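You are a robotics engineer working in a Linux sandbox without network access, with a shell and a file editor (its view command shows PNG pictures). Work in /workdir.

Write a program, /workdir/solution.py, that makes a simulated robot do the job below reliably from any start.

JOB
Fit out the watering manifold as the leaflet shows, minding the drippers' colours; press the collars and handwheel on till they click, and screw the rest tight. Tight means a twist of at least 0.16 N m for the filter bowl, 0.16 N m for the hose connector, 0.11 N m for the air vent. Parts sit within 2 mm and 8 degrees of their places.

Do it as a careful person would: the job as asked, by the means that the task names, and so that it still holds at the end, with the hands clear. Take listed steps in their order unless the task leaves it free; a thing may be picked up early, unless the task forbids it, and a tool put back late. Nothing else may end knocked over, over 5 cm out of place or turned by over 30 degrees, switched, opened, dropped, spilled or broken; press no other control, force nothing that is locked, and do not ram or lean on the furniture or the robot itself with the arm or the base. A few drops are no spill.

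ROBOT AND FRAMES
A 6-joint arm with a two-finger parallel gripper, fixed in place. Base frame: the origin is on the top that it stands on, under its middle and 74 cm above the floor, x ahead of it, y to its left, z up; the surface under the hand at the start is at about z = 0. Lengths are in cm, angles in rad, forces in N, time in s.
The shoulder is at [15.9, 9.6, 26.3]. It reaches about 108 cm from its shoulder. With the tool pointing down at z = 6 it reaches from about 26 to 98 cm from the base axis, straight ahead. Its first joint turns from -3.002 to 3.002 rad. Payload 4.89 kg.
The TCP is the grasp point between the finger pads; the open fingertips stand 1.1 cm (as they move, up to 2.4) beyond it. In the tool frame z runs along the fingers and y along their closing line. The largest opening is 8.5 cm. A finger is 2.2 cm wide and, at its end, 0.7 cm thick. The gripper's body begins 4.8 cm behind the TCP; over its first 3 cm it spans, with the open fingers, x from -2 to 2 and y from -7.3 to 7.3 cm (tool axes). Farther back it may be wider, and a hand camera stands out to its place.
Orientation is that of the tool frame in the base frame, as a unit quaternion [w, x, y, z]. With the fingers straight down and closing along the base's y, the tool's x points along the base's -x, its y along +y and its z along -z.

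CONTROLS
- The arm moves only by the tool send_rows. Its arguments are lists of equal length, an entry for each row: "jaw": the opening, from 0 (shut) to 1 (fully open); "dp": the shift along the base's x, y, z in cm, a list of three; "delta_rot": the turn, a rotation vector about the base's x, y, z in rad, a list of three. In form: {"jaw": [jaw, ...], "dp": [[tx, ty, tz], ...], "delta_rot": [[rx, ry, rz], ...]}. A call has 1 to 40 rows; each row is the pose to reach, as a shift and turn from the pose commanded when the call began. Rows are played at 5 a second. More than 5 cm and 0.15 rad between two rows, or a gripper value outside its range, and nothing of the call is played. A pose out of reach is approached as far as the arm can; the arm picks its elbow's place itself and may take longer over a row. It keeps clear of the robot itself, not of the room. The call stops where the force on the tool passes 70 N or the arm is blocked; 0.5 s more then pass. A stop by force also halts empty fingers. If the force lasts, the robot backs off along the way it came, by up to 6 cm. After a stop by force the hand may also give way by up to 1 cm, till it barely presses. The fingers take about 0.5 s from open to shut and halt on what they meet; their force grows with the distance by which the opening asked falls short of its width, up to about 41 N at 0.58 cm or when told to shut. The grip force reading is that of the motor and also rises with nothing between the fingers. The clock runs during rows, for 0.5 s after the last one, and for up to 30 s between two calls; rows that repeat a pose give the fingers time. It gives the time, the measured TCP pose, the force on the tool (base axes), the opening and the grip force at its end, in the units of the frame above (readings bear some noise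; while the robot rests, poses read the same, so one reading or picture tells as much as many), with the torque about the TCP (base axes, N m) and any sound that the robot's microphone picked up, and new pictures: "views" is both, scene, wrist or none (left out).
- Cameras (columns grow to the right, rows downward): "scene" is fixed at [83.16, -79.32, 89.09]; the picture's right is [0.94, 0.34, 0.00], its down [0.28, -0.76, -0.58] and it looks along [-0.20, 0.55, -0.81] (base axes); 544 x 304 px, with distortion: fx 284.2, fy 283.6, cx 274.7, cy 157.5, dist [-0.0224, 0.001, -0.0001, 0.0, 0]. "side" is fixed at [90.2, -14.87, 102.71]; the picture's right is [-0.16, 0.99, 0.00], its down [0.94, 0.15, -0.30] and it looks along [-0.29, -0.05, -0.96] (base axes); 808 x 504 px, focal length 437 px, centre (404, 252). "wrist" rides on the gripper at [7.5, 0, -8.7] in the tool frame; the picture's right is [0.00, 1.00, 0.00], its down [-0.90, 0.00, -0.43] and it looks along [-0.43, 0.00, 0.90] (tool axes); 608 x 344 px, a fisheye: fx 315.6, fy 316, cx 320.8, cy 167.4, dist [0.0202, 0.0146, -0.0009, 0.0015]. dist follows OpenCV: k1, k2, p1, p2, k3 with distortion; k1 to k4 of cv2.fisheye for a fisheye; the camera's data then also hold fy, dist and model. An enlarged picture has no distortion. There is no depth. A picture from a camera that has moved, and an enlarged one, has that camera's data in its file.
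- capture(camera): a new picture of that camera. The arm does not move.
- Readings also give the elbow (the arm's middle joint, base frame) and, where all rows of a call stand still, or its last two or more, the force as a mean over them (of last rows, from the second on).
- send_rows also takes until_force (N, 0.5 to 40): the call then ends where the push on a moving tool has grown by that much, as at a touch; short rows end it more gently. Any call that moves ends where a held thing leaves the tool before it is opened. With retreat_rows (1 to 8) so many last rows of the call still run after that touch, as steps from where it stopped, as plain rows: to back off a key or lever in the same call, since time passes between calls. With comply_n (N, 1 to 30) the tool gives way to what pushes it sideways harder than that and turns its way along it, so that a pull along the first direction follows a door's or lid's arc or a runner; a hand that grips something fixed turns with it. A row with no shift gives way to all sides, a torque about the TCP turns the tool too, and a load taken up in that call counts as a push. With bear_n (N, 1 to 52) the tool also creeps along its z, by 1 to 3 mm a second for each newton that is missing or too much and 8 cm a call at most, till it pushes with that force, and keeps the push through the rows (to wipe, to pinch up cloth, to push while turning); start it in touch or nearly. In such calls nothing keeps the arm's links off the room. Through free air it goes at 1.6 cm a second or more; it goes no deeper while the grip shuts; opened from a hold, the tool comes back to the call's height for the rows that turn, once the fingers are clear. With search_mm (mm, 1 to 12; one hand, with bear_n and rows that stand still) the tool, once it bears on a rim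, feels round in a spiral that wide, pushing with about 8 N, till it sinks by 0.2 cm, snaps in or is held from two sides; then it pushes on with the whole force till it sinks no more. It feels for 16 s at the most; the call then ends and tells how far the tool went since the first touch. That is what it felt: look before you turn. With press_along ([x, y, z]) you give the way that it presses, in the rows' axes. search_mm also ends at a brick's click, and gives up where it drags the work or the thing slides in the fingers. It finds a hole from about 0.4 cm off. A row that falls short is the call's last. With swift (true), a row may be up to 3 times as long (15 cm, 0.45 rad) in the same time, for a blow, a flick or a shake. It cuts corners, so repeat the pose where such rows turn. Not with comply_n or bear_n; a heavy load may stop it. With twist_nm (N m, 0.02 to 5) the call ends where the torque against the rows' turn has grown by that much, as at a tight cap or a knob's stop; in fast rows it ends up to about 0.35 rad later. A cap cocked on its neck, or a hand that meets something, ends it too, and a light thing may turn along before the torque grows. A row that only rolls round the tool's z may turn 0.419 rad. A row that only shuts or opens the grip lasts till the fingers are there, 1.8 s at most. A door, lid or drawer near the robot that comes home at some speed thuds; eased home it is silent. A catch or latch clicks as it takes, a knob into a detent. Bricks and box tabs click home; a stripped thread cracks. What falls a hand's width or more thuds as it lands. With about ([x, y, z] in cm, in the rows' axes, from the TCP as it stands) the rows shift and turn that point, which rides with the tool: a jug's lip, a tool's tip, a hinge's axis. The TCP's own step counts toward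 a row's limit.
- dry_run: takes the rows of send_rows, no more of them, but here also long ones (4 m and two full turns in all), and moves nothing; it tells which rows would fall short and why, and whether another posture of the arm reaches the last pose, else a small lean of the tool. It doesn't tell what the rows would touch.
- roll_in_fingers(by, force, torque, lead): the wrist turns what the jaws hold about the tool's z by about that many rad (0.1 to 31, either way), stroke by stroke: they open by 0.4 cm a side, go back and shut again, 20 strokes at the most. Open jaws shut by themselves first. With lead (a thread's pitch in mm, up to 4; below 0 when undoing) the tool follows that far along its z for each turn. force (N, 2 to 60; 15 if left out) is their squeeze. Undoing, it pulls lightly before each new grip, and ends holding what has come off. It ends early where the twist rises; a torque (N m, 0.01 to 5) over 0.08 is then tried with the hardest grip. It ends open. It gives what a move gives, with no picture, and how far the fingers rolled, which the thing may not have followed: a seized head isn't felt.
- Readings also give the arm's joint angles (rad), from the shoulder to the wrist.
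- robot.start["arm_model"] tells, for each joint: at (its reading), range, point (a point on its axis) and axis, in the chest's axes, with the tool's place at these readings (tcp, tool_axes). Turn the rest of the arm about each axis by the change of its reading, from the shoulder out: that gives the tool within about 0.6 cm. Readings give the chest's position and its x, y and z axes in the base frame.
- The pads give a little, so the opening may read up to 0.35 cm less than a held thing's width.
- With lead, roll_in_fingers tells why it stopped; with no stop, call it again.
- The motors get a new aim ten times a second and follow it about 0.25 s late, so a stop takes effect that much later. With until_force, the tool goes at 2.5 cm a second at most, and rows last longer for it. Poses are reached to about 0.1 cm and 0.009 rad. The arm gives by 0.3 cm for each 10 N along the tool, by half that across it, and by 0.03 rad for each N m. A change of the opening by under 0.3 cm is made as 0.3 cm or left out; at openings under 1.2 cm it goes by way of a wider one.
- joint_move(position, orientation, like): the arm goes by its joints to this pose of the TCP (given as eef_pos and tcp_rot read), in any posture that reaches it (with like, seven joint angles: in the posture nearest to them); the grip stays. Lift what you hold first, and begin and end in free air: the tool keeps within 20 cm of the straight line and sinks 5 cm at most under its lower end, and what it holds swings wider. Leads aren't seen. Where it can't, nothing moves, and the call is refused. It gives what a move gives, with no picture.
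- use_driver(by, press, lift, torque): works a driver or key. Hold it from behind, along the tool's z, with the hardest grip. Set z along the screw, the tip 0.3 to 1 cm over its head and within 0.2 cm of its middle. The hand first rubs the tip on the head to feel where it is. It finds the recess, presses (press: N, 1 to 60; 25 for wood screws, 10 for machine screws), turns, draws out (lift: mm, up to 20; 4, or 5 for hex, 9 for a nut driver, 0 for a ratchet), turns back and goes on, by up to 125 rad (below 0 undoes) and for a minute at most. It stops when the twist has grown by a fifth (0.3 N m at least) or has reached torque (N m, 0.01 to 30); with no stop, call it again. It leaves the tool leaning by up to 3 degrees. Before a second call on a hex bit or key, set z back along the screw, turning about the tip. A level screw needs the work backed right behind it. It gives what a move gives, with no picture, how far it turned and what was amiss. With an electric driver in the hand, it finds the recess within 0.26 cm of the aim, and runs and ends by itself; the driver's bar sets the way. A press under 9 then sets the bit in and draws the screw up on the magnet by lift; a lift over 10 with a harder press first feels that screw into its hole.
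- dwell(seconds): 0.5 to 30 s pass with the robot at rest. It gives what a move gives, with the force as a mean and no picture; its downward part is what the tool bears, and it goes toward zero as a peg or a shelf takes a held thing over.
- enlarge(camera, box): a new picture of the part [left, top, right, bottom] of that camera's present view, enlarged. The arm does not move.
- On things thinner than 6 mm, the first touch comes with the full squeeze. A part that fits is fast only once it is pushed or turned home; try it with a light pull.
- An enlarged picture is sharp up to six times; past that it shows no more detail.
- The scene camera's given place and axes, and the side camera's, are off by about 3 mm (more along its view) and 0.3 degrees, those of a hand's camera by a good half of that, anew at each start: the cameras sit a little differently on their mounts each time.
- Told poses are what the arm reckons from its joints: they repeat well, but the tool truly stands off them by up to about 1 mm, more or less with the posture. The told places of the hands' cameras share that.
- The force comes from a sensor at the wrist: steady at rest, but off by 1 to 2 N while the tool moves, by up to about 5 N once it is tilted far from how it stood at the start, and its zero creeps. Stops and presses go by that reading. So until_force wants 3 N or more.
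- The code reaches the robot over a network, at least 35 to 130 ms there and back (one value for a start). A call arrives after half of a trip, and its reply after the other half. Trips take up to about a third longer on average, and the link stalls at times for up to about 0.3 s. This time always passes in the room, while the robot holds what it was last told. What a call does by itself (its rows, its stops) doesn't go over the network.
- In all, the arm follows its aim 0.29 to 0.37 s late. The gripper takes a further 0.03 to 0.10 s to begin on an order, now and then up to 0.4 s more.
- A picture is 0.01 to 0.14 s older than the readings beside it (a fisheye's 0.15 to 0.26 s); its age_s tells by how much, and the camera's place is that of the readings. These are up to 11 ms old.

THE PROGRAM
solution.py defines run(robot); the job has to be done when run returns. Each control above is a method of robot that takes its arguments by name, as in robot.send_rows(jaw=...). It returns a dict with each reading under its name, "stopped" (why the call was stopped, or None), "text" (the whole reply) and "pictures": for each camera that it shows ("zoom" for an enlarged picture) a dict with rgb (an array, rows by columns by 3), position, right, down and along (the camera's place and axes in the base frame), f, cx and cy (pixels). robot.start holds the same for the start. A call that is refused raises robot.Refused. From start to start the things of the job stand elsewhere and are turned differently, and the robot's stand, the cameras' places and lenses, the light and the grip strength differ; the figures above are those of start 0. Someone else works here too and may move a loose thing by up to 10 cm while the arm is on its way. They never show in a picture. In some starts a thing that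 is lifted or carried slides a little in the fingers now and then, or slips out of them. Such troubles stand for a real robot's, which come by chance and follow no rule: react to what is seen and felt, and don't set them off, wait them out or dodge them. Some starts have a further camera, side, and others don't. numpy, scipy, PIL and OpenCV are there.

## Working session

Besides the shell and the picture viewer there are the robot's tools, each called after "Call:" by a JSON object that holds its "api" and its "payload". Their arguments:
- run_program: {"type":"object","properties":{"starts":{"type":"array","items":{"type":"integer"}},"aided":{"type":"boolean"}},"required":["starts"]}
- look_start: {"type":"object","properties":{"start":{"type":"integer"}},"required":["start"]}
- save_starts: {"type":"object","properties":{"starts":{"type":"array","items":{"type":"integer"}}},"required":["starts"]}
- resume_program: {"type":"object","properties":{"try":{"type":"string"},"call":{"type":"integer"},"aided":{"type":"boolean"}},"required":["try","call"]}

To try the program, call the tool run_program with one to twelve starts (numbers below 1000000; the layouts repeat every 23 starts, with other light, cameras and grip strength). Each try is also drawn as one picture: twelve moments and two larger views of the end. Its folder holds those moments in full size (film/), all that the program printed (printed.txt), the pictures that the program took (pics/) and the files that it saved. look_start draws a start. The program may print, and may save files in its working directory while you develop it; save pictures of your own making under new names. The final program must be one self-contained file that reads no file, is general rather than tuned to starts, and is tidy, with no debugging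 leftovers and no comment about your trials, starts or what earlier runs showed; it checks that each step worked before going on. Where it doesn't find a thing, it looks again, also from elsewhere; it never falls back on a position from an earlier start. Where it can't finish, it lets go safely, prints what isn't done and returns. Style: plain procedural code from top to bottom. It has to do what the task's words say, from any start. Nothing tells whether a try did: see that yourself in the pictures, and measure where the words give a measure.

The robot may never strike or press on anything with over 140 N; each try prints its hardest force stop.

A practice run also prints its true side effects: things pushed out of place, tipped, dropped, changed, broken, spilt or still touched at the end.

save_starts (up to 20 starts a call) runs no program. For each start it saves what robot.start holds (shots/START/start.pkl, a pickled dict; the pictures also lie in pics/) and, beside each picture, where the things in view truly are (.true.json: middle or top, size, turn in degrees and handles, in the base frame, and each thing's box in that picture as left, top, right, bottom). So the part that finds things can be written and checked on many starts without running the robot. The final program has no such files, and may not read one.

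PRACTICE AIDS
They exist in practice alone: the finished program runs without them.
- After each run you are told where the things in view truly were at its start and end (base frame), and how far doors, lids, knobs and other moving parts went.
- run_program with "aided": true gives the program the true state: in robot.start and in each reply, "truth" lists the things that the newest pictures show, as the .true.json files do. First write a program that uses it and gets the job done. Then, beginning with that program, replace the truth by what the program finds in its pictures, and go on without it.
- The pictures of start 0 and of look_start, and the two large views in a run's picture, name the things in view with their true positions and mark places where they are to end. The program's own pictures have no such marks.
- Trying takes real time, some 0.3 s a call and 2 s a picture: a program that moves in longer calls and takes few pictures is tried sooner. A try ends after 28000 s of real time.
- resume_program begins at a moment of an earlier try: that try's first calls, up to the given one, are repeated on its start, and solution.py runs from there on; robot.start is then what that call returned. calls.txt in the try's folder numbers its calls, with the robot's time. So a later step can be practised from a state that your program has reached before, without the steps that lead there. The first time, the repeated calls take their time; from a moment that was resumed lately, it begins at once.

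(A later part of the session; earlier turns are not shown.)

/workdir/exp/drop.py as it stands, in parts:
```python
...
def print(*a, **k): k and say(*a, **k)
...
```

View /workdir/pics/end_049.png

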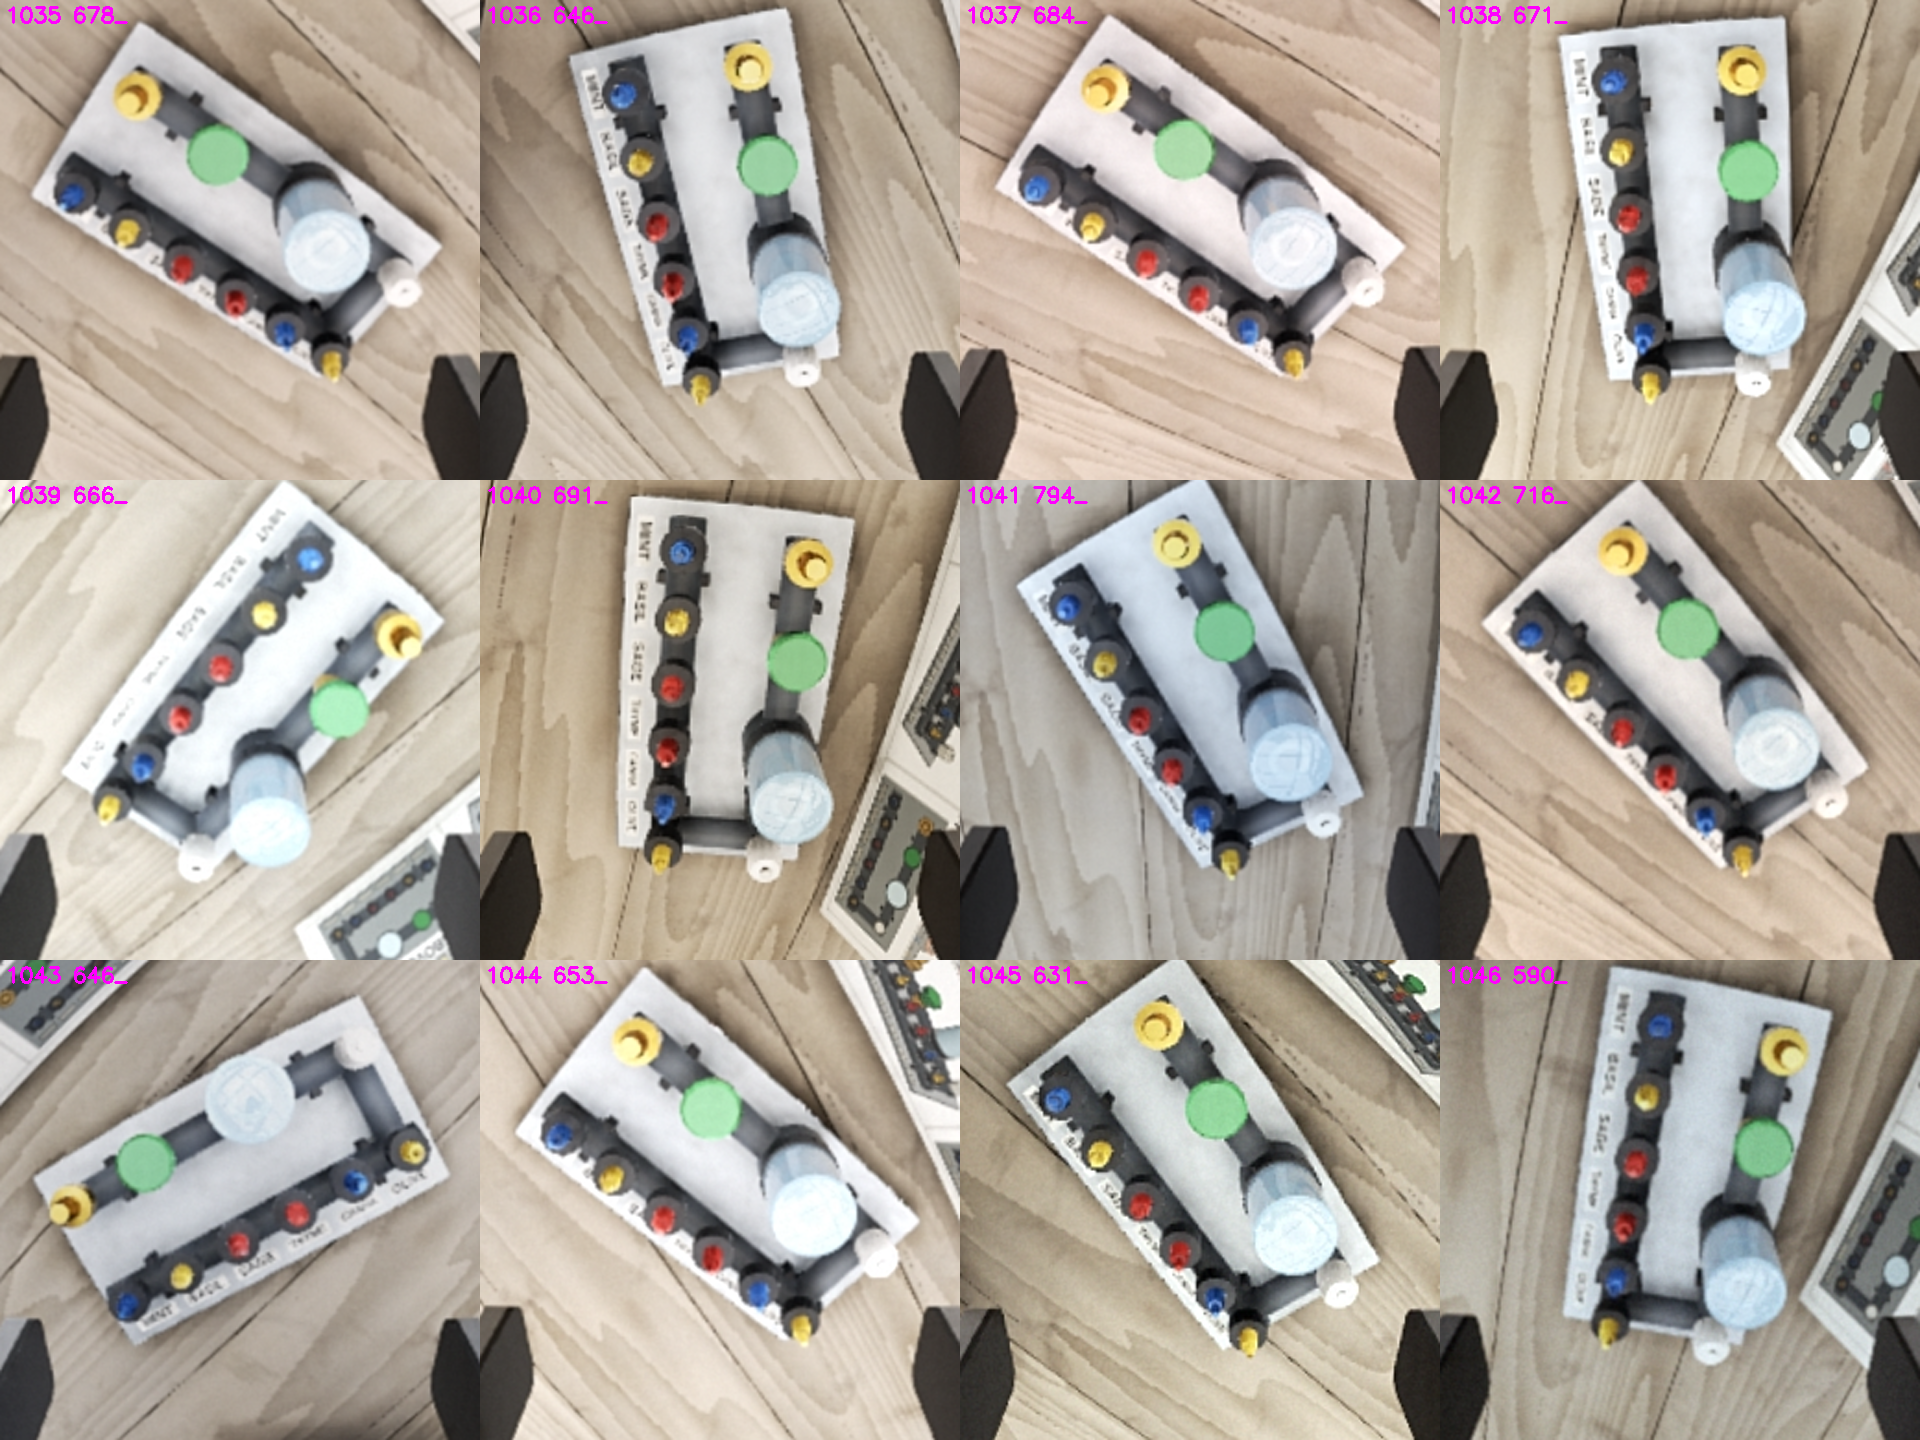

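Call:
{"api": "run_program", "payload": {"starts": [1047,1048,1049,1050,1051,1052,1053,1054,1055,1056,1057]}}

```text
start 1047: the program ran to its end; ended at 1811 s after 950 calls; force stops 4, the hardest at 76 N; side effects: bee hotel leaflet was pushed out of place; picture: runs/050_start1047/film.png
truly, at the start (base frame, cm): watering manifold middle [35.4, 9.2, 3.4], turned -46.0 degrees; blue dripper middle [22.2, 27.3, 2.7], turned -41.0 degrees; yellow dripper middle [19.0, 30.1, 2.7], turned -41.0 degrees; red dripper middle [15.8, 32.9, 2.7], turned -41.0 degrees; red dripper middle [18.7, 36.2, 2.7], turned -41.0 degrees; blue dripper middle [25.0, 30.6, 2.7], turned -41.0 degrees; yellow dripper middle [21.9, 33.4, 2.7], turned -41.0 degrees; filter seal middle [36.8, -11.5, 0.4], turned -69.0 degrees; filter screen middle [59.3, -3.8, 2.5], turned -73.0 degrees; locking collar middle [-1.2, 33.5, 0.8], turned -34.0 degrees; locking collar middle [2.0, 26.2, 0.8], turned -80.0 degrees; locking collar middle [8.3, 19.6, 0.8], turned -20.0 degrees; locking collar middle [5.5, 36.2, 0.8], turned -24.0 degrees; locking collar middle [16.8, 23.0, 0.8], turned -48.0 degrees; locking collar middle [10.9, 15.4, 0.8], turned -48.0 degrees; filter bowl middle [63.0, 3.9, 3.9], turned -60.0 degrees
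truly, at the end (base frame, cm): watering manifold middle [46.1, -9.5, 4.7], turned -68.0 degrees; blue dripper middle [44.9, -16.8, 6.2], turned -116.0 degrees; yellow dripper middle [46.5, -20.7, 6.2], turned -153.0 degrees; red dripper middle [43.4, -12.9, 6.2], turned -124.0 degrees; red dripper middle [41.8, -9.0, 6.2], turned -125.0 degrees; blue dripper middle [38.6, -1.2, 6.2], turned -85.0 degrees; yellow dripper middle [40.2, -5.1, 6.2], turned -104.0 degrees; filter seal middle [36.8, -11.5, 0.4], turned -69.0 degrees; filter screen middle [59.3, -3.8, 2.5], turned -73.0 degrees; locking collar middle [38.9, -1.1, 5.2], turned -102.0 degrees; locking collar middle [42.0, -8.9, 5.2], turned 143.0 degrees; locking collar middle [43.6, -12.8, 5.2], turned -116.0 degrees; locking collar middle [48.2, -15.3, 3.0], turned -81.0 degrees; locking collar middle [40.4, -5.0, 5.2], turned -100.0 degrees; locking collar middle [10.9, 15.4, 0.8], turned -48.0 degrees; filter bowl middle [63.0, 3.9, 3.9], turned -60.0 degrees
Setback: the collar has slid in the fingers.
Setback: the manifold is not where it was.
Setback: the manifold is not where it was.
Setback: the manifold is not where it was.
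Setback: the arm has stopped on its way: stopped in row 13: the force on the tool passed its limit at 70 N (the readings are from after the stop); the commanded pose is now the measured one.
Setback: the hand does not get to its place.
Setback: the hand does not get to its place.
Setback: the arm has stopped on its way: stopped in row 2: the force on the tool passed its limit at 74 N (the readings are from after the stop); the commanded pose is now the measured one.
Setback: the hand does not get to its place.
Setback: the hand does not get to its place.
Not fitted: collar, collar, hose connector, air vent, handwheel, filter seal, filter screen, filter bowl.

start 1048: the program ran to its end; ended at 1160 s after 659 calls; force stops 1, the hardest at 80 N; side effects: none; picture: runs/050_start1048/film.png
truly, at the start (base frame, cm): watering manifold middle [66.5, -30.5, 3.4], turned -32.0 degrees; blue dripper middle [56.7, 1.6, 2.7], turned -18.0 degrees; yellow dripper middle [52.7, 2.9, 2.7], turned -18.0 degrees; red dripper middle [48.7, 4.2, 2.7], turned -18.0 degrees; red dripper middle [50.1, 8.4, 2.7], turned -18.0 degrees; blue dripper middle [58.0, 5.8, 2.7], turned -18.0 degrees; yellow dripper middle [54.0, 7.1, 2.7], turned -18.0 degrees; filter seal middle [85.5, -47.5, 0.4], turned -66.0 degrees; filter screen middle [96.4, -31.1, 2.5], turned -39.0 degrees; locking collar middle [35.6, -2.6, 0.8], turned -52.0 degrees; locking collar middle [50.7, -16.5, 0.8], turned -73.0 degrees; locking collar middle [43.6, -30.6, 0.8], turned -27.0 degrees; locking collar middle [37.9, 2.4, 0.8], turned -57.0 degrees; locking collar middle [42.8, -11.9, 0.8], turned -12.0 degrees; locking collar middle [48.0, -6.2, 0.8], turned -27.0 degrees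; filter bowl middle [95.8, -42.4, 3.9], turned -41.0 degrees
truly, at the end (base frame, cm): watering manifold middle [66.5, -30.4, 3.4], turned -31.0 degrees; blue dripper middle [55.7, -27.9, 5.7], turned -51.0 degrees; yellow dripper middle [59.4, -30.0, 5.7], turned -50.0 degrees; red dripper middle [66.5, -34.4, 5.7], turned -49.0 degrees; red dripper middle [62.9, -32.2, 5.7], turned -48.0 degrees; blue dripper middle [70.1, -36.6, 5.7], turned -50.0 degrees; yellow dripper middle [73.6, -38.8, 5.7], turned -49.0 degrees; filter seal middle [71.1, -28.3, 5.2], turned -53.0 degrees; filter screen middle [71.1, -28.3, 7.9], turned 0.0 degrees; locking collar middle [73.7, -38.8, 4.6], turned -87.0 degrees; locking collar middle [62.9, -32.2, 4.6], turned -75.0 degrees; locking collar middle [59.3, -30.0, 4.6], turned -36.0 degrees; locking collar middle [70.1, -36.6, 4.6], turned -74.0 degrees; locking collar middle [66.5, -34.4, 4.6], turned -4.0 degrees; locking collar middle [55.8, -27.8, 4.6], turned -44.0 degrees; filter bowl middle [71.1, -28.3, 7.5], turned -43.0 degrees
Setback: the fingers have not closed on the collar.
The manifold is fitted out.

start 1049: the program ran to its end; ended at 1261 s after 692 calls; force stops 0; side effects: none; picture: runs/050_start1049/film.png
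truly, at the start (base frame, cm): watering manifold middle [71.1, -25.7, 3.4], turned -38.0 degrees; blue dripper middle [50.9, -2.4, 2.7], turned -58.0 degrees; yellow dripper middle [48.6, 1.2, 2.7], turned -58.0 degrees; red dripper middle [46.4, 4.7, 2.7], turned -58.0 degrees; red dripper middle [50.1, 7.1, 2.7], turned -58.0 degrees; blue dripper middle [54.6, -0.1, 2.7], turned -58.0 degrees; yellow dripper middle [52.3, 3.5, 2.7], turned -58.0 degrees; filter seal middle [82.4, -52.2, 0.4], turned -73.0 degrees; filter screen middle [91.8, -27.9, 2.5], turned -39.0 degrees; locking collar middle [28.9, -10.0, 0.8], turned -42.0 degrees; locking collar middle [37.7, -21.3, 0.8], turned -74.0 degrees; locking collar middle [43.4, -30.4, 0.8], turned -6.0 degrees; locking collar middle [37.1, -7.9, 0.8], turned -25.0 degrees; locking collar middle [50.6, -13.1, 0.8], turned -31.0 degrees; locking collar middle [47.0, -22.0, 0.8], turned -37.0 degrees; filter bowl middle [100.6, -35.1, 3.9], turned -17.0 degrees
truly, at the end (base frame, cm): watering manifold middle [71.1, -25.7, 3.4], turned -38.0 degrees; blue dripper middle [60.7, -22.0, 5.7], turned -65.0 degrees; yellow dripper middle [64.1, -24.6, 5.7], turned -82.0 degrees; red dripper middle [70.7, -29.8, 5.7], turned 41.0 degrees; red dripper middle [67.4, -27.2, 5.7], turned -80.0 degrees; blue dripper middle [74.0, -32.3, 5.7], turned -72.0 degrees; yellow dripper middle [77.3, -34.9, 5.7], turned -80.0 degrees; filter seal middle [76.0, -24.2, 5.2], turned -49.0 degrees; filter screen middle [75.9, -24.2, 7.9], turned -44.0 degrees; locking collar middle [77.3, -34.8, 4.6], turned 158.0 degrees; locking collar middle [70.7, -29.7, 4.6], turned -53.0 degrees; locking collar middle [67.4, -27.1, 4.6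], turned 5.0 degrees; locking collar middle [74.0, -32.3, 4.6], turned -23.0 degrees; locking collar middle [64.1, -24.6, 4.6], turned -29.0 degrees; locking collar middle [60.7, -22.0, 4.6], turned -30.0 degrees; filter bowl middle [75.9, -24.1, 7.5], turned -14.0 degrees
Setback: the red dripper has left the fingers.
The manifold is fitted out.

start 1050: the program ran to its end; ended at 1134 s after 602 calls; force stops 0; side effects: none; picture: runs/050_start1050/film.png
truly, at the start (base frame, cm): watering manifold middle [32.2, -2.1, 3.4], turned -90.0 degrees; blue dripper middle [37.8, 31.8, 2.7], turned -102.0 degrees; yellow dripper middle [38.6, 35.9, 2.7], turned -102.0 degrees; red dripper middle [39.5, 40.0, 2.7], turned -102.0 degrees; red dripper middle [43.8, 39.1, 2.7], turned -102.0 degrees; blue dripper middle [42.1, 30.9, 2.7], turned -102.0 degrees; yellow dripper middle [43.0, 35.0, 2.7], turned -102.0 degrees; filter seal middle [18.1, -11.5, 0.4], turned -61.0 degrees; filter screen middle [40.7, -20.4, 2.5], turned -92.0 degrees; locking collar middle [19.4, 43.3, 0.8], turned -70.0 degrees; locking collar middle [11.9, 26.7, 0.8], turned -86.0 degrees; locking collar middle [22.0, 19.9, 0.8], turned -75.0 degrees; locking collar middle [26.2, 44.1, 0.8], turned -81.0 degrees; locking collar middle [17.0, 23.6, 0.8], turned -86.0 degrees; locking collar middle [28.7, 21.1, 0.8], turned -68.0 degrees; filter bowl middle [37.8, -32.1, 3.9], turned -118.0 degrees
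truly, at the end (base frame, cm): watering manifold middle [32.2, -2.1, 3.4], turned -90.0 degrees; blue dripper middle [28.7, 8.4, 5.7], turned -147.0 degrees; yellow dripper middle [28.8, 4.2, 5.7], turned -147.0 degrees; red dripper middle [28.8, 0.0, 5.7], turned -161.0 degrees; red dripper middle [28.8, -4.2, 5.7], turned -177.0 degrees; blue dripper middle [28.8, -8.4, 5.7], turned 3.0 degrees; yellow dripper middle [28.8, -12.6, 5.7], turned 169.0 degrees; filter seal middle [36.5, -4.8, 5.2], turned -6.0 degrees; filter screen middle [36.5, -4.9, 7.9], turned -77.0 degrees; locking collar middle [28.8, 4.2, 4.6], turned -130.0 degrees; locking collar middle [28.9, -8.4, 4.6], turned -175.0 degrees; locking collar middle [28.8, -4.2, 4.6], turned -126.0 degrees; locking collar middle [28.8, 8.4, 4.6], turned -136.0 degrees; locking collar middle [28.9, -12.6, 4.6], turned -176.0 degrees; locking collar middle [28.8, 0.0, 4.6], turned -114.0 degrees; filter bowl middle [36.4, -4.9, 7.5], turned -83.0 degrees
The manifold is fitted out.

start 1051: the program ran to its end; ended at 1129 s after 624 calls; force stops 0; side effects: none; picture: runs/050_start1051/film.png
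truly, at the start (base frame, cm): watering manifold middle [72.0, -26.3, 3.4], turned -48.0 degrees; blue dripper middle [52.4, 2.9, 2.7], turned -68.0 degrees; yellow dripper middle [50.8, 6.7, 2.7], turned -68.0 degrees; red dripper middle [49.2, 10.6, 2.7], turned -68.0 degrees; red dripper middle [53.2, 12.3, 2.7], turned -68.0 degrees; blue dripper middle [56.5, 4.5, 2.7], turned -68.0 degrees; yellow dripper middle [54.8, 8.4, 2.7], turned -68.0 degrees; filter seal middle [69.0, -46.0, 0.4], turned -65.0 degrees; filter screen middle [93.2, -40.6, 2.5], turned -13.0 degrees; locking collar middle [32.9, -14.1, 0.8], turned -34.0 degrees; locking collar middle [39.1, -17.4, 0.8], turned -70.0 degrees; locking collar middle [59.6, -12.0, 0.8], turned -48.0 degrees; locking collar middle [36.5, -7.2, 0.8], turned -40.0 degrees; locking collar middle [50.9, -14.6, 0.8], turned -40.0 degrees; locking collar middle [45.5, -16.9, 0.8], turned -36.0 degrees; filter bowl middle [99.8, -44.8, 3.9], turned -15.0 degrees
truly, at the end (base frame, cm): watering manifold middle [72.0, -26.3, 3.4], turned -48.0 degrees; blue dripper middle [62.5, -20.8, 5.7], turned -86.0 degrees; yellow dripper middle [65.3, -23.9, 5.7], turned -86.0 degrees; red dripper middle [68.1, -27.0, 5.7], turned -101.0 degrees; red dripper middle [70.9, -30.2, 5.7], turned -100.0 degrees; blue dripper middle [73.7, -33.3, 5.7], turned -101.0 degrees; yellow dripper middle [76.5, -36.4, 5.7], turned -101.0 degrees; filter seal middle [77.1, -25.6, 5.2], turned -51.0 degrees; filter screen middle [77.0, -25.6, 7.9], turned -12.0 degrees; locking collar middle [76.5, -36.4, 4.6], turned -12.0 degrees; locking collar middle [68.1, -27.0, 4.6], turned -58.0 degrees; locking collar middle [70.9, -30.1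, 4.6], turned -49.0 degrees; locking collar middle [73.7, -33.3, 4.6], turned -44.0 degrees; locking collar middle [65.3, -23.9, 4.6], turned -45.0 degrees; locking collar middle [62.4, -20.8, 4.6], turned -23.0 degrees; filter bowl middle [77.0, -25.6, 7.5], turned -28.0 degrees
Setback: the hose connector has slid in the fingers.
The manifold is fitted out.

start 1052: the program ran to its end; ended at 1215 s after 629 calls; force stops 0; side effects: none; picture: runs/050_start1052/film.png
truly, at the start (base frame, cm): watering manifold middle [69.0, -27.8, 3.4], turned -69.0 degrees; blue dripper middle [53.1, 5.1, 2.7], turned -72.0 degrees; yellow dripper middle [51.8, 9.1, 2.7], turned -72.0 degrees; red dripper middle [50.5, 13.1, 2.7], turned -72.0 degrees; red dripper middle [54.7, 14.4, 2.7], turned -72.0 degrees; blue dripper middle [57.3, 6.5, 2.7], turned -72.0 degrees; yellow dripper middle [56.0, 10.4, 2.7], turned -72.0 degrees; filter seal middle [78.1, -49.1, 0.4], turned -59.0 degrees; filter screen middle [91.8, -46.8, 2.5], turned -79.0 degrees; locking collar middle [35.9, -15.8, 0.8], turned -66.0 degrees; locking collar middle [50.0, -16.0, 0.8], turned -51.0 degrees; locking collar middle [55.3, -6.3, 0.8], turned -73.0 degrees; locking collar middle [37.4, -6.2, 0.8], turned -23.0 degrees; locking collar middle [33.9, -9.9, 0.8], turned -53.0 degrees; locking collar middle [43.4, -19.4, 0.8], turned -47.0 degrees; filter bowl middle [97.6, -41.1, 3.9], turned -37.0 degrees
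truly, at the end (base frame, cm): watering manifold middle [69.0, -27.7, 3.4], turned -69.0 degrees; blue dripper middle [62.1, -19.1, 5.7], turned -97.0 degrees; yellow dripper middle [63.6, -23.0, 5.7], turned -96.0 degrees; red dripper middle [65.1, -27.0, 5.7], turned -111.0 degrees; red dripper middle [66.6, -30.9, 5.7], turned -111.0 degrees; blue dripper middle [68.1, -34.8, 5.7], turned -111.0 degrees; yellow dripper middle [69.6, -38.7, 5.7], turned -110.0 degrees; filter seal middle [74.0, -28.9, 5.2], turned -54.0 degrees; filter screen middle [74.0, -28.9, 7.9], turned -80.0 degrees; locking collar middle [66.6, -30.9, 4.6], turned -60.0 degrees; locking collar middle [63.6, -23.0, 4.6], turned -44.0 degrees; locking collar middle [65.1, -27.0, 4.6], turned -82.0 degrees; locking collar middle [68.1, -34.8, 4.6], turned -31.0 degrees; locking collar middle [69.6, -38.7, 4.6], turned 133.0 degrees; locking collar middle [62.1, -19.1, 4.6], turned -26.0 degrees; filter bowl middle [73.9, -28.8, 7.5], turned -30.0 degrees
The manifold is fitted out.

start 1053: the program ran to its end; ended at 1076 s after 586 calls; force stops 0; side effects: none; picture: runs/050_start1053/film.png
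truly, at the start (base frame, cm): watering manifold middle [36.8, 5.1, 3.4], turned -50.0 degrees; blue dripper middle [26.1, 41.5, 2.7], turned -42.0 degrees; yellow dripper middle [22.9, 44.3, 2.7], turned -42.0 degrees; red dripper middle [19.8, 47.1, 2.7], turned -42.0 degrees; red dripper middle [22.8, 50.4, 2.7], turned -42.0 degrees; blue dripper middle [29.0, 44.7, 2.7], turned -42.0 degrees; yellow dripper middle [25.9, 47.5, 2.7], turned -42.0 degrees; filter seal middle [35.4, -17.0, 0.4], turned -44.0 degrees; filter screen middle [55.3, 2.8, 2.5], turned -58.0 degrees; locking collar middle [-5.8, 23.8, 0.8], turned -9.0 degrees; locking collar middle [19.6, 28.6, 0.8], turned -61.0 degrees; locking collar middle [11.8, 19.9, 0.8], turned -73.0 degrees; locking collar middle [1.5, 36.7, 0.8], turned -12.0 degrees; locking collar middle [3.2, 26.3, 0.8], turned -15.0 degrees; locking collar middle [20.1, 36.1, 0.8], turned -41.0 degrees; filter bowl middle [63.4, -7.4, 3.9], turned -85.0 degrees
truly, at the end (base frame, cm): watering manifold middle [37.0, 5.2, 3.4], turned -51.0 degrees; blue dripper middle [27.6, 11.1, 5.7], turned 87.0 degrees; yellow dripper middle [30.3, 7.9, 5.7], turned 72.0 degrees; red dripper middle [33.0, 4.7, 5.7], turned -123.0 degrees; red dripper middle [35.6, 1.4, 5.7], turned -123.0 degrees; blue dripper middle [38.4, -1.8, 5.7], turned -123.0 degrees; yellow dripper middle [41.0, -5.1, 5.7], turned -123.0 degrees; filter seal middle [42.0, 5.6, 5.2], turned 4.0 degrees; filter screen middle [42.0, 5.7, 7.9], turned -64.0 degrees; locking collar middle [38.4, -1.8, 4.6], turned -119.0 degrees; locking collar middle [33.0, 4.6, 4.6], turned -127.0 degrees; locking collar middle [41.0, -5.1, 4.6], turned -83.0 degrees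; locking collar middle [30.3, 7.9, 4.6], turned -108.0 degrees; locking collar middle [35.7, 1.4, 4.6], turned -113.0 degrees; locking collar middle [27.7, 11.1, 4.6], turned -92.0 degrees; filter bowl middle [42.0, 5.7, 7.5], turned -75.0 degrees
The manifold is fitted out.

start 1054: the program ran to its end; ended at 1833 s after 1014 calls; force stops 0; side effects: none; picture: runs/050_start1054/film.png
truly, at the start (base frame, cm): watering manifold middle [32.7, 11.0, 3.4], turned -61.0 degrees; blue dripper middle [20.6, 30.7, 2.7], turned -48.0 degrees; yellow dripper middle [17.8, 33.8, 2.7], turned -48.0 degrees; red dripper middle [15.0, 36.9, 2.7], turned -48.0 degrees; red dripper middle [18.3, 39.9, 2.7], turned -48.0 degrees; blue dripper middle [23.9, 33.6, 2.7], turned -48.0 degrees; yellow dripper middle [21.1, 36.8, 2.7], turned -48.0 degrees; filter seal middle [41.5, -11.2, 0.4], turned -59.0 degrees; filter screen middle [53.1, 2.2, 2.5], turned -71.0 degrees; locking collar middle [6.3, 41.7, 0.8], turned -57.0 degrees; locking collar middle [13.8, 25.1, 0.8], turned -40.0 degrees; locking collar middle [-3.0, 16.9, 0.8], turned -33.0 degrees; locking collar middle [14.3, 45.4, 0.8], turned -56.0 degrees; locking collar middle [3.9, 23.7, 0.8], turned -26.0 degrees; locking collar middle [8.4, 28.7, 0.8], turned -6.0 degrees; filter bowl middle [60.5, -7.6, 3.9], turned -14.0 degrees
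truly, at the end (base frame, cm): watering manifold middle [47.1, -3.8, 3.4], turned -134.0 degrees; blue dripper middle [40.3, -5.9, 5.7], turned 177.0 degrees; yellow dripper middle [37.3, -8.9, 5.7], turned 166.0 degrees; red dripper middle [43.2, -2.9, 5.7], turned 163.0 degrees; red dripper middle [46.1, 0.1, 5.7], turned 177.0 degrees; blue dripper middle [52.0, 6.1, 5.7], turned -149.0 degrees; yellow dripper middle [49.1, 3.1, 5.7], turned -167.0 degrees; filter seal middle [48.1, -8.7, 5.2], turned -104.0 degrees; filter screen middle [48.1, -8.7, 7.9], turned -127.0 degrees; locking collar middle [49.0, 3.1, 4.6], turned -169.0 degrees; locking collar middle [43.2, -2.9, 4.6], turned -163.0 degrees; locking collar middle [37.3, -8.9, 4.6], turned 134.0 degrees; locking collar middle [52.0, 6.1, 4.6], turned 39.0 degrees; locking collar middle [40.2, -5.9, 4.6], turned -166.0 degrees; locking collar middle [46.1, 0.1, 4.6], turned -128.0 degrees; filter bowl middle [48.1, -8.7, 7.5], turned -135.0 degrees
Setback: the filter bowl has not gone home.
Setback: the manifold is not where it was.
Setback: the manifold is not where it was.
Setback: the manifold is not where it was.
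Setback: the arm has stopped on its way: None.
Setback: no filter bowl is to be seen.
Setback: no filter bowl is to be seen.
Setback: no filter bowl is to be seen.
Not fitted: filter bowl.

start 1055: the program ran to its end; ended at 1261 s after 666 calls; force stops 0; side effects: none; picture: runs/050_start1055/film.png
truly, at the start (base frame, cm): watering manifold middle [72.7, -28.5, 3.4], turned -56.0 degrees; blue dripper middle [62.7, 4.3, 2.7], turned -35.0 degrees; yellow dripper middle [59.3, 6.7, 2.7], turned -35.0 degrees; red dripper middle [55.8, 9.0, 2.7], turned -35.0 degrees; red dripper middle [58.3, 12.7, 2.7], turned -35.0 degrees; blue dripper middle [65.2, 7.9, 2.7], turned -35.0 degrees; yellow dripper middle [61.8, 10.3, 2.7], turned -35.0 degrees; filter seal middle [68.6, -44.1, 0.4], turned -80.0 degrees; filter screen middle [95.2, -36.9, 2.5], turned -44.0 degrees; locking collar middle [28.1, -16.0, 0.8], turned -44.0 degrees; locking collar middle [49.7, -15.0, 0.8], turned -58.0 degrees; locking collar middle [56.8, -8.1, 0.8], turned -55.0 degrees; locking collar middle [32.4, -8.3, 0.8], turned -71.0 degrees; locking collar middle [48.4, 2.4, 0.8], turned -59.0 degrees; locking collar middle [55.9, 0.6, 0.8], turned -82.0 degrees; filter bowl middle [99.5, -44.3, 3.9], turned -12.0 degrees
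truly, at the end (base frame, cm): watering manifold middle [72.7, -28.5, 3.4], turned -55.0 degrees; blue dripper middle [63.9, -21.8, 5.7], turned -59.0 degrees; yellow dripper middle [66.3, -25.2, 5.7], turned -60.0 degrees; red dripper middle [68.7, -28.7, 5.7], turned -60.0 degrees; red dripper middle [71.0, -32.2, 5.7], turned -74.0 degrees; blue dripper middle [73.5, -35.6, 5.7], turned -59.0 degrees; yellow dripper middle [75.8, -39.1, 5.7], turned -74.0 degrees; filter seal middle [77.8, -28.4, 5.2], turned -61.0 degrees; filter screen middle [77.7, -28.4, 7.9], turned -44.0 degrees; locking collar middle [75.8, -39.1, 4.6], turned 156.0 degrees; locking collar middle [66.3, -25.3, 4.6], turned -54.0 degrees; locking collar middle [71.1, -32.2, 4.6], turned -64.0 degrees; locking collar middle [73.5, -35.6, 4.6], turned 118.0 degrees; locking collar middle [63.9, -21.8, 4.6], turned -84.0 degrees; locking collar middle [68.7, -28.7, 4.6], turned -133.0 degrees; filter bowl middle [77.7, -28.4, 7.5], turned -7.0 degrees
The manifold is fitted out.

start 1056: the program ran to its end; ended at 1099 s after 590 calls; force stops 0; side effects: none; picture: runs/050_start1056/film.png
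truly, at the start (base frame, cm): watering manifold middle [32.7, 12.3, 3.4], turned -31.0 degrees; blue dripper middle [19.4, 44.5, 2.7], turned -62.0 degrees; yellow dripper middle [17.4, 48.2, 2.7], turned -62.0 degrees; red dripper middle [15.4, 51.9, 2.7], turned -62.0 degrees; red dripper middle [19.3, 54.0, 2.7], turned -62.0 degrees; blue dripper middle [23.3, 46.6, 2.7], turned -62.0 degrees; yellow dripper middle [21.3, 50.3, 2.7], turned -62.0 degrees; filter seal middle [29.7, -9.8, 0.4], turned -50.0 degrees; filter screen middle [52.3, -5.4, 2.5], turned -42.0 degrees; locking collar middle [-6.5, 37.8, 0.8], turned -82.0 degrees; locking collar middle [-2.6, 17.3, 0.8], turned -37.0 degrees; locking collar middle [1.6, 22.3, 0.8], turned -77.0 degrees; locking collar middle [6.5, 41.3, 0.8], turned -58.0 degrees; locking collar middle [5.5, 33.5, 0.8], turned -51.0 degrees; locking collar middle [19.4, 35.0, 0.8], turned -14.0 degrees; filter bowl middle [62.8, -1.3, 3.9], turned -44.0 degrees
truly, at the end (base frame, cm): watering manifold middle [32.7, 12.4, 3.4], turned -31.0 degrees; blue dripper middle [21.9, 14.9, 5.7], turned 27.0 degrees; yellow dripper middle [25.5, 12.7, 5.7], turned 57.0 degrees; red dripper middle [29.1, 10.6, 5.7], turned -138.0 degrees; red dripper middle [32.8, 8.4, 5.7], turned -139.0 degrees; blue dripper middle [36.3, 6.2, 5.7], turned -122.0 degrees; yellow dripper middle [40.0, 4.0, 5.7], turned -137.0 degrees; filter seal middle [37.3, 14.6, 5.2], turned 8.0 degrees; filter screen middle [37.3, 14.6, 7.9], turned -13.0 degrees; locking collar middle [29.2, 10.6, 4.6], turned -173.0 degrees; locking collar middle [40.0, 4.1, 4.6], turned -144.0 degrees; locking collar middle [36.4, 6.2, 4.6], turned -154.0 degrees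; locking collar middle [22.0, 14.9, 4.6], turned -134.0 degrees; locking collar middle [32.8, 8.4, 4.6], turned -120.0 degrees; locking collar middle [25.6, 12.7, 4.6], turned -54.0 degrees; filter bowl middle [37.3, 14.6, 7.5], turned -26.0 degrees
The manifold is fitted out.

start 1057: the program ran to its end; ended at 996 s after 523 calls; force stops 0; side effects: none; picture: runs/050_start1057/film.png
truly, at the start (base frame, cm): watering manifold middle [35.5, 9.1, 3.4], turned -42.0 degrees; blue dripper middle [18.8, 35.7, 2.7], turned -22.0 degrees; yellow dripper middle [14.9, 37.2, 2.7], turned -22.0 degrees; red dripper middle [11.0, 38.8, 2.7], turned -22.0 degrees; red dripper middle [12.6, 42.9, 2.7], turned -22.0 degrees; blue dripper middle [20.4, 39.8, 2.7], turned -22.0 degrees; yellow dripper middle [16.5, 41.3, 2.7], turned -22.0 degrees; filter seal middle [31.7, -11.0, 0.4], turned -79.0 degrees; filter screen middle [54.3, 3.3, 2.5], turned -63.0 degrees; locking collar middle [4.3, 19.9, 0.8], turned -36.0 degrees; locking collar middle [3.7, 29.9, 0.8], turned -78.0 degrees; locking collar middle [10.9, 19.6, 0.8], turned -43.0 degrees; locking collar middle [2.6, 38.5, 0.8], turned -31.0 degrees; locking collar middle [7.2, 24.7, 0.8], turned -56.0 degrees; locking collar middle [23.4, 28.7, 0.8], turned -31.0 degrees; filter bowl middle [61.9, -9.8, 3.9], turned -39.0 degrees
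truly, at the end (base frame, cm): watering manifold middle [35.5, 9.2, 3.4], turned -42.0 degrees; blue dripper middle [37.9, 2.4, 5.7], turned -93.0 degrees; yellow dripper middle [41.0, -0.4, 5.7], turned -93.0 degrees; red dripper middle [34.8, 5.3, 5.7], turned -109.0 degrees; red dripper middle [31.7, 8.1, 5.7], turned -93.0 degrees; blue dripper middle [25.5, 13.7, 5.7], turned -79.0 degrees; yellow dripper middle [28.5, 10.9, 5.7], turned -79.0 degrees; filter seal middle [40.4, 10.5, 5.2], turned -33.0 degrees; filter screen middle [40.5, 10.4, 7.9], turned -61.0 degrees; locking collar middle [41.0, -0.4, 4.6], turned -168.0 degrees; locking collar middle [31.7, 8.1, 4.6], turned -164.0 degrees; locking collar middle [37.9, 2.4, 4.6], turned -55.0 degrees; locking collar middle [25.5, 13.7, 4.6], turned -103.0 degrees; locking collar middle [34.8, 5.2, 4.6], turned -129.0 degrees; locking collar middle [28.6, 10.9, 4.6], turned -73.0 degrees; filter bowl middle [40.4, 10.4, 7.5], turned -18.0 degrees
The manifold is fitted out.
```

```bash
cd /workdir; for s in 1047 1054; do echo "--- $s"; awk '{print $1,$2,$4}' runs/050_start$s/calls.txt | python3 -c "
import sys
L=[l.split() for l in sys.stdin]
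ab={'send_rows':'s','dry_run':'d','capture':'C','enlarge':'E','roll_in_fingers':'ROLL'}
lo,hi=(300,480) if '$s'=='1047' else (560,720)
print(' '.join((f'[{l[0]}@{l[1]}]' if l[2] in('capture','roll_in_fingers') else '')+ab.get(l[2],l[2]) for l in L[lo:hi]))
"; ls runs/050_start$s/pics/*.png | wc -l;  ls runs/050_start$s/pics/ | grep png | tr '\n' ' '; ls runs/050_start$s/film; done
```

```text
--- 1047
E d s s [305@411.5]C E d s s [310@415.6]C E s s s s d s [318@428.0]C E s s s s s s s s s s s s s [333@451.8]C E d s s [338@458.2]C E s s s d s [345@469.3]C E s s s s s s s s s [356@484.3]C E d s s [361@489.7]C d s [364@494.7]C E E E E d s [371@513.2]C E d s [375@519.5]C E d s s [380@529.9]C E d s [384@540.3]C E d s [388@545.8]C E d s [392@552.0]C E d s [396@562.7]C d s [399@565.8]C E E E E E d s [407@601.1]C E d s s [412@609.1]C E d s d s s d s s [422@628.4]C E d s [426@640.4]C E d s [430@644.8]C E d s [434@650.2]C E d s [438@660.5]C E d s [442@665.4]C E d s s [447@674.4]C E d s [451@692.6]C E d s [455@705.2]C E d s [459@711.2]C E d s [463@715.7]C E d s [467@737.2]C d s [470@740.4]C E E E E E E d s [479@782.3]C E
358
000_scene.png 000_side.png 000_wrist.png 003_wrist.png 007_wrist.png 011_wrist.png 014_wrist.png 018_wrist.png 021_wrist.png 022_zoom.png 024_zoom.png 029_wrist.png 030_zoom.png 031_zoom.png 035_wrist.png 038_wrist.png 039_zoom.png 044_wrist.png 045_zoom.png 048_wrist.png 052_wrist.png 053_zoom.png 057_wrist.png 058_zoom.png 062_wrist.png 066_wrist.png 080_wrist.png 081_zoom.png 091_wrist.png 093_wrist.png 094_zoom.png 1017_wrist.png 106_wrist.png 107_zoom.png 112_wrist.png 113_zoom.png 126_wrist.png 128_wrist.png 129_zoom.png 141_wrist.png 142_zoom.png 146_wrist.png 147_zoom.png 162_wrist.png 164_wrist.png 165_zoom.png 178_wrist.png 179_zoom.png 183_wrist.png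 185_zoom.png 197_wrist.png 199_wrist.png 200_zoom.png 211_wrist.png 212_zoom.png 217_wrist.png 218_zoom.png 222_wrist.png 223_zoom.png 237_wrist.png 239_wrist.png 240_zoom.png 251_wrist.png 252_zoom.png 257_wrist.png 258_zoom.png 270_wrist.png 272_wrist.png 273_zoom.png 284_wrist.png 285_zoom.png 289_wrist.png 290_zoom.png 299_wrist.png 300_zoom.png 312_wrist.png 313_zoom.png 318_wrist.png 319_zoom.png 325_wrist.png 326_zoom.png 340_wrist.png 341_zoom.png 345_wrist.png 346_zoom.png 351_wrist.png 352_zoom.png 359_wrist.png 360_zoom.png 375_wrist.png 376_zoom.png 380_wrist.png 381_zoom.png 388_wrist.png 389_zoom.png 399_wrist.png 400_zoom.png 405_wrist.png 408_wrist.png 409_zoom.png 410_zoom.png 411_zoom.png 412_zoom.png 415_wrist.png 416_zoom.png 420_wrist.png 421_zoom.png 425_wrist.png 426_zoom.png 429_wrist.png 430_zoom.png 434_wrist.png 435_zoom.png 438_wrist.png 439_zoom.png 442_wrist.png 445_wrist.png 446_zoom.png 447_zoom.png 449_zoom.png 450_zoom.png 451_zoom.png 454_wrist.png 455_zoom.png 460_wrist.png 461_zoom.png 470_wrist.png 471_zoom.png 475_wrist.png 476_zoom.png 479_wrist.png 480_zoom.png 483_wrist.png 484_zoom.png 487_wrist.png 488_zoom.png 491_wrist.png 492_zoom.png 497_wrist.png 498_zoom.png 501_wrist.png 502_zoom.png 505_wrist.png 506_zoom.png 510_wrist.png 511_zoom.png 514_wrist.png 515_zoom.png 518_wrist.png 521_wrist.png 522_zoom.png 523_zoom.png 524_zoom.png 526_zoom.png 527_zoom.png 528_zoom.png 531_wrist.png 532_zoom.png 536_wrist.png 537_zoom.png 541_wrist.png 542_zoom.png 545_wrist.png 546_zoom.png 549_wrist.png 550_zoom.png 554_wrist.png 555_zoom.png 562_wrist.png 563_zoom.png 567_wrist.png 568_zoom.png 571_wrist.png 572_zoom.png 576_wrist.png 577_zoom.png 584_wrist.png 585_zoom.png 615_wrist.png 616_zoom.png 619_wrist.png 620_zoom.png 624_wrist.png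 625_zoom.png 628_wrist.png 629_zoom.png 630_zoom.png 631_zoom.png 632_zoom.png 633_zoom.png 636_wrist.png 637_zoom.png 641_wrist.png 642_zoom.png 645_wrist.png 646_zoom.png 649_wrist.png 650_zoom.png 654_wrist.png 655_zoom.png 658_wrist.png 659_zoom.png 662_wrist.png 663_zoom.png 666_wrist.png 667_zoom.png 672_wrist.png 673_zoom.png 677_wrist.png 678_zoom.png 679_zoom.png 680_zoom.png 681_zoom.png 682_zoom.png 685_wrist.png 686_zoom.png 689_wrist.png 690_zoom.png 694_wrist.png 695_zoom.png 699_wrist.png 700_zoom.png 703_wrist.png 704_zoom.png 707_wrist.png 708_zoom.png 711_wrist.png 712_zoom.png 716_wrist.png 717_zoom.png 720_wrist.png 721_zoom.png 724_wrist.png 725_zoom.png 726_zoom.png 727_zoom.png 728_zoom.png 730_zoom.png 733_wrist.png 734_zoom.png 737_wrist.png 738_zoom.png 742_wrist.png 743_zoom.png 746_wrist.png 747_zoom.png 750_wrist.png 751_zoom.png 754_wrist.png 755_zoom.png 758_wrist.png 759_zoom.png 760_zoom.png 761_zoom.png 763_zoom.png 764_zoom.png 767_wrist.png 768_zoom.png 772_wrist.png 773_zoom.png 776_wrist.png 777_zoom.png 780_wrist.png 781_zoom.png 784_wrist.png 785_zoom.png 789_wrist.png 790_zoom.png 794_wrist.png 795_zoom.png 798_wrist.png 799_zoom.png 802_wrist.png 803_zoom.png 806_wrist.png 807_zoom.png 808_zoom.png 809_zoom.png 810_zoom.png 811_zoom.png 814_wrist.png 815_zoom.png 819_wrist.png 820_zoom.png 824_wrist.png 825_zoom.png 828_wrist.png 829_zoom.png 832_wrist.png 833_zoom.png 837_wrist.png 838_zoom.png 841_wrist.png 842_zoom.png 845_wrist.png 846_zoom.png 849_wrist.png 850_zoom.png 853_wrist.png 854_zoom.png 855_zoom.png 856_zoom.png 857_zoom.png 858_zoom.png 860_zoom.png 861_zoom.png 864_wrist.png 865_zoom.png 869_wrist.png 870_zoom.png 873_wrist.png 874_zoom.png 877_wrist.png 878_zoom.png 881_wrist.png 882_zoom.png 886_wrist.png 887_zoom.png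 890_wrist.png 891_zoom.png 892_zoom.png 893_zoom.png 895_zoom.png 896_zoom.png 897_zoom.png 898_zoom.png 899_zoom.png 900_zoom.png 901_zoom.png 902_zoom.png 905_wrist.png 906_zoom.png 909_wrist.png 910_zoom.png 913_wrist.png 914_zoom.png 918_wrist.png 919_zoom.png 923_wrist.png 924_zoom.png 927_wrist.png 928_zoom.png 931_wrist.png 932_zoom.png 935_wrist.png 936_zoom.png 940_wrist.png 941_zoom.png 944_wrist.png 945_zoom.png 951_wrist.png 952_zoom.png 959_wrist.png 962_wrist.png 965_wrist.png 968_wrist.png 971_wrist.png 974_wrist.png 00_0s.png
01_48s.png
02_101s.png
03_162s.png
04_251s.png
05_394s.png
06_602s.png
07_754s.png
08_958s.png
09_1192s.png
10_1472s.png
11_1811s.png
--- 1054
E d s s [565@968.7]C E s s s s s s s s s s d s [579@987.0]C E s s s s s s [587@1067.6]ROLL [588@1093.4]ROLL s s [591@1097.5]C E d s s [596@1101.8]C d s [599@1106.3]C E d s [603@1111.7]C E d s [607@1117.1]C E s d s s [613@1129.0]C E s s s s s s s s s s s s s d s [630@1150.0]C d s [633@1155.8]C d s [636@1159.9]C d s [639@1165.4]C d s [642@1169.5]C d s [645@1174.9]C d s d s s s s s s s s s d s s [661@1196.0]C E d s s [666@1200.7]C E E E E E E d s s [676@1220.5]C E E E E E E d s [685@1233.2]C E d s [689@1239.1]C E d s s [694@1249.2]C E d s [698@1257.5]C E E E E E E d s [707@1271.2]C E E E E E d s [715@1284.7]C E E E E E
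380
000_scene.png 000_side.png 000_wrist.png 003_wrist.png 008_wrist.png 011_wrist.png 015_wrist.png 018_wrist.png 022_wrist.png 023_zoom.png 024_zoom.png 025_zoom.png 026_zoom.png 030_wrist.png 031_zoom.png 033_zoom.png 034_zoom.png 035_zoom.png 039_wrist.png 040_zoom.png 044_wrist.png 048_wrist.png 049_zoom.png 062_wrist.png 063_zoom.png 076_wrist.png 079_wrist.png 080_zoom.png 087_wrist.png 088_zoom.png 093_wrist.png 094_zoom.png 1001_wrist.png 1002_zoom.png 1003_zoom.png 1004_zoom.png 1005_zoom.png 1006_zoom.png 1007_zoom.png 1010_wrist.png 1011_zoom.png 1012_zoom.png 1014_zoom.png 1015_zoom.png 1018_wrist.png 1019_zoom.png 1020_zoom.png 1021_zoom.png 1022_zoom.png 1023_zoom.png 1024_zoom.png 1025_zoom.png 1026_zoom.png 1027_zoom.png 1030_wrist.png 1031_zoom.png 1034_wrist.png 1035_zoom.png 1038_wrist.png 1039_zoom.png 1042_wrist.png 1043_zoom.png 1044_zoom.png 1045_zoom.png 1046_zoom.png 1047_zoom.png 1048_zoom.png 1049_zoom.png 1050_zoom.png 1053_wrist.png 1056_wrist.png 1057_zoom.png 1058_zoom.png 1059_zoom.png 1060_zoom.png 1062_zoom.png 1063_zoom.png 1066_wrist.png 1067_zoom.png 1071_wrist.png 1072_zoom.png 1075_wrist.png 1076_zoom.png 1079_wrist.png 108_wrist.png 111_wrist.png 112_zoom.png 123_wrist.png 124_zoom.png 129_wrist.png 130_zoom.png 139_wrist.png 142_wrist.png 143_zoom.png 154_wrist.png 155_zoom.png 160_wrist.png 161_zoom.png 179_wrist.png 181_wrist.png 182_zoom.png 193_wrist.png 194_zoom.png 198_wrist.png 199_zoom.png 207_wrist.png 210_wrist.png 211_zoom.png 222_wrist.png 223_zoom.png 227_wrist.png 228_zoom.png 239_wrist.png 241_wrist.png 242_zoom.png 253_wrist.png 254_zoom.png 264_wrist.png 265_zoom.png 279_wrist.png 280_zoom.png 294_wrist.png 295_zoom.png 299_wrist.png 300_zoom.png 307_wrist.png 308_zoom.png 320_wrist.png 321_zoom.png 326_wrist.png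 327_zoom.png 338_wrist.png 339_zoom.png 354_wrist.png 355_zoom.png 360_wrist.png 361_zoom.png 368_wrist.png 369_zoom.png 378_wrist.png 379_zoom.png 383_wrist.png 384_zoom.png 397_wrist.png 398_zoom.png 409_wrist.png 410_zoom.png 415_wrist.png 416_zoom.png 430_wrist.png 431_zoom.png 443_wrist.png 444_zoom.png 455_wrist.png 456_zoom.png 460_wrist.png 461_zoom.png 472_wrist.png 474_wrist.png 475_zoom.png 487_wrist.png 488_zoom.png 492_wrist.png 493_zoom.png 501_wrist.png 503_wrist.png 504_zoom.png 515_wrist.png 516_zoom.png 520_wrist.png 521_zoom.png 530_wrist.png 532_wrist.png 533_zoom.png 553_wrist.png 554_zoom.png 558_wrist.png 559_zoom.png 571_wrist.png 573_wrist.png 574_zoom.png 587_wrist.png 588_zoom.png 593_wrist.png 594_zoom.png 601_wrist.png 603_wrist.png 604_zoom.png 613_wrist.png 614_zoom.png 618_wrist.png 619_zoom.png 633_wrist.png 634_zoom.png 646_wrist.png 647_zoom.png 651_wrist.png 654_wrist.png 655_zoom.png 658_wrist.png 659_zoom.png 662_wrist.png 663_zoom.png 669_wrist.png 670_zoom.png 686_wrist.png 689_wrist.png 692_wrist.png 695_wrist.png 698_wrist.png 701_wrist.png 718_wrist.png 719_zoom.png 723_wrist.png 724_zoom.png 725_zoom.png 726_zoom.png 727_zoom.png 728_zoom.png 729_zoom.png 733_wrist.png 734_zoom.png 735_zoom.png 736_zoom.png 737_zoom.png 738_zoom.png 739_zoom.png 742_wrist.png 743_zoom.png 746_wrist.png 747_zoom.png 752_wrist.png 753_zoom.png 756_wrist.png 757_zoom.png 758_zoom.png 759_zoom.png 760_zoom.png 761_zoom.png 762_zoom.png 765_wrist.png 766_zoom.png 767_zoom.png 768_zoom.png 769_zoom.png 770_zoom.png 773_wrist.png 774_zoom.png 775_zoom.png 776_zoom.png 777_zoom.png 778_zoom.png 779_zoom.png 782_wrist.png 783_zoom.png 786_wrist.png 787_zoom.png 790_wrist.png 791_zoom.png 795_wrist.png 796_zoom.png 797_zoom.png 798_zoom.png 799_zoom.png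 800_zoom.png 803_wrist.png 804_zoom.png 805_zoom.png 806_zoom.png 807_zoom.png 808_zoom.png 809_zoom.png 810_zoom.png 811_zoom.png 812_zoom.png 813_zoom.png 822_wrist.png 823_zoom.png 824_zoom.png 825_zoom.png 826_zoom.png 827_zoom.png 828_zoom.png 829_zoom.png 831_zoom.png 832_zoom.png 835_wrist.png 836_zoom.png 839_wrist.png 840_zoom.png 843_wrist.png 844_zoom.png 847_wrist.png 850_wrist.png 853_wrist.png 856_wrist.png 859_wrist.png 860_zoom.png 861_zoom.png 862_zoom.png 863_zoom.png 864_zoom.png 867_wrist.png 868_zoom.png 871_wrist.png 872_zoom.png 877_wrist.png 878_zoom.png 881_wrist.png 882_zoom.png 885_wrist.png 888_wrist.png 891_wrist.png 892_zoom.png 893_zoom.png 894_zoom.png 895_zoom.png 896_zoom.png 897_zoom.png 900_wrist.png 901_zoom.png 902_zoom.png 903_zoom.png 904_zoom.png 907_wrist.png 908_zoom.png 909_zoom.png 910_zoom.png 911_zoom.png 912_zoom.png 913_zoom.png 914_zoom.png 915_zoom.png 916_zoom.png 920_wrist.png 921_zoom.png 922_zoom.png 923_zoom.png 924_zoom.png 925_zoom.png 926_zoom.png 927_zoom.png 928_zoom.png 929_zoom.png 930_zoom.png 933_wrist.png 936_wrist.png 937_zoom.png 938_zoom.png 939_zoom.png 940_zoom.png 941_zoom.png 944_wrist.png 945_zoom.png 948_wrist.png 949_zoom.png 952_wrist.png 953_zoom.png 956_wrist.png 957_zoom.png 958_zoom.png 959_zoom.png 960_zoom.png 961_zoom.png 965_wrist.png 966_zoom.png 970_wrist.png 971_zoom.png 974_wrist.png 975_zoom.png 978_wrist.png 979_zoom.png 982_wrist.png 983_zoom.png 987_wrist.png 988_zoom.png 991_wrist.png 992_zoom.png 995_wrist.png 998_wrist.png 00_0s.png
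01_48s.png
02_100s.png
03_148s.png
04_236s.png
05_369s.png
06_567s.png
07_841s.png
08_1068s.png
09_1249s.png
10_1539s.png
11_1833s.png
```

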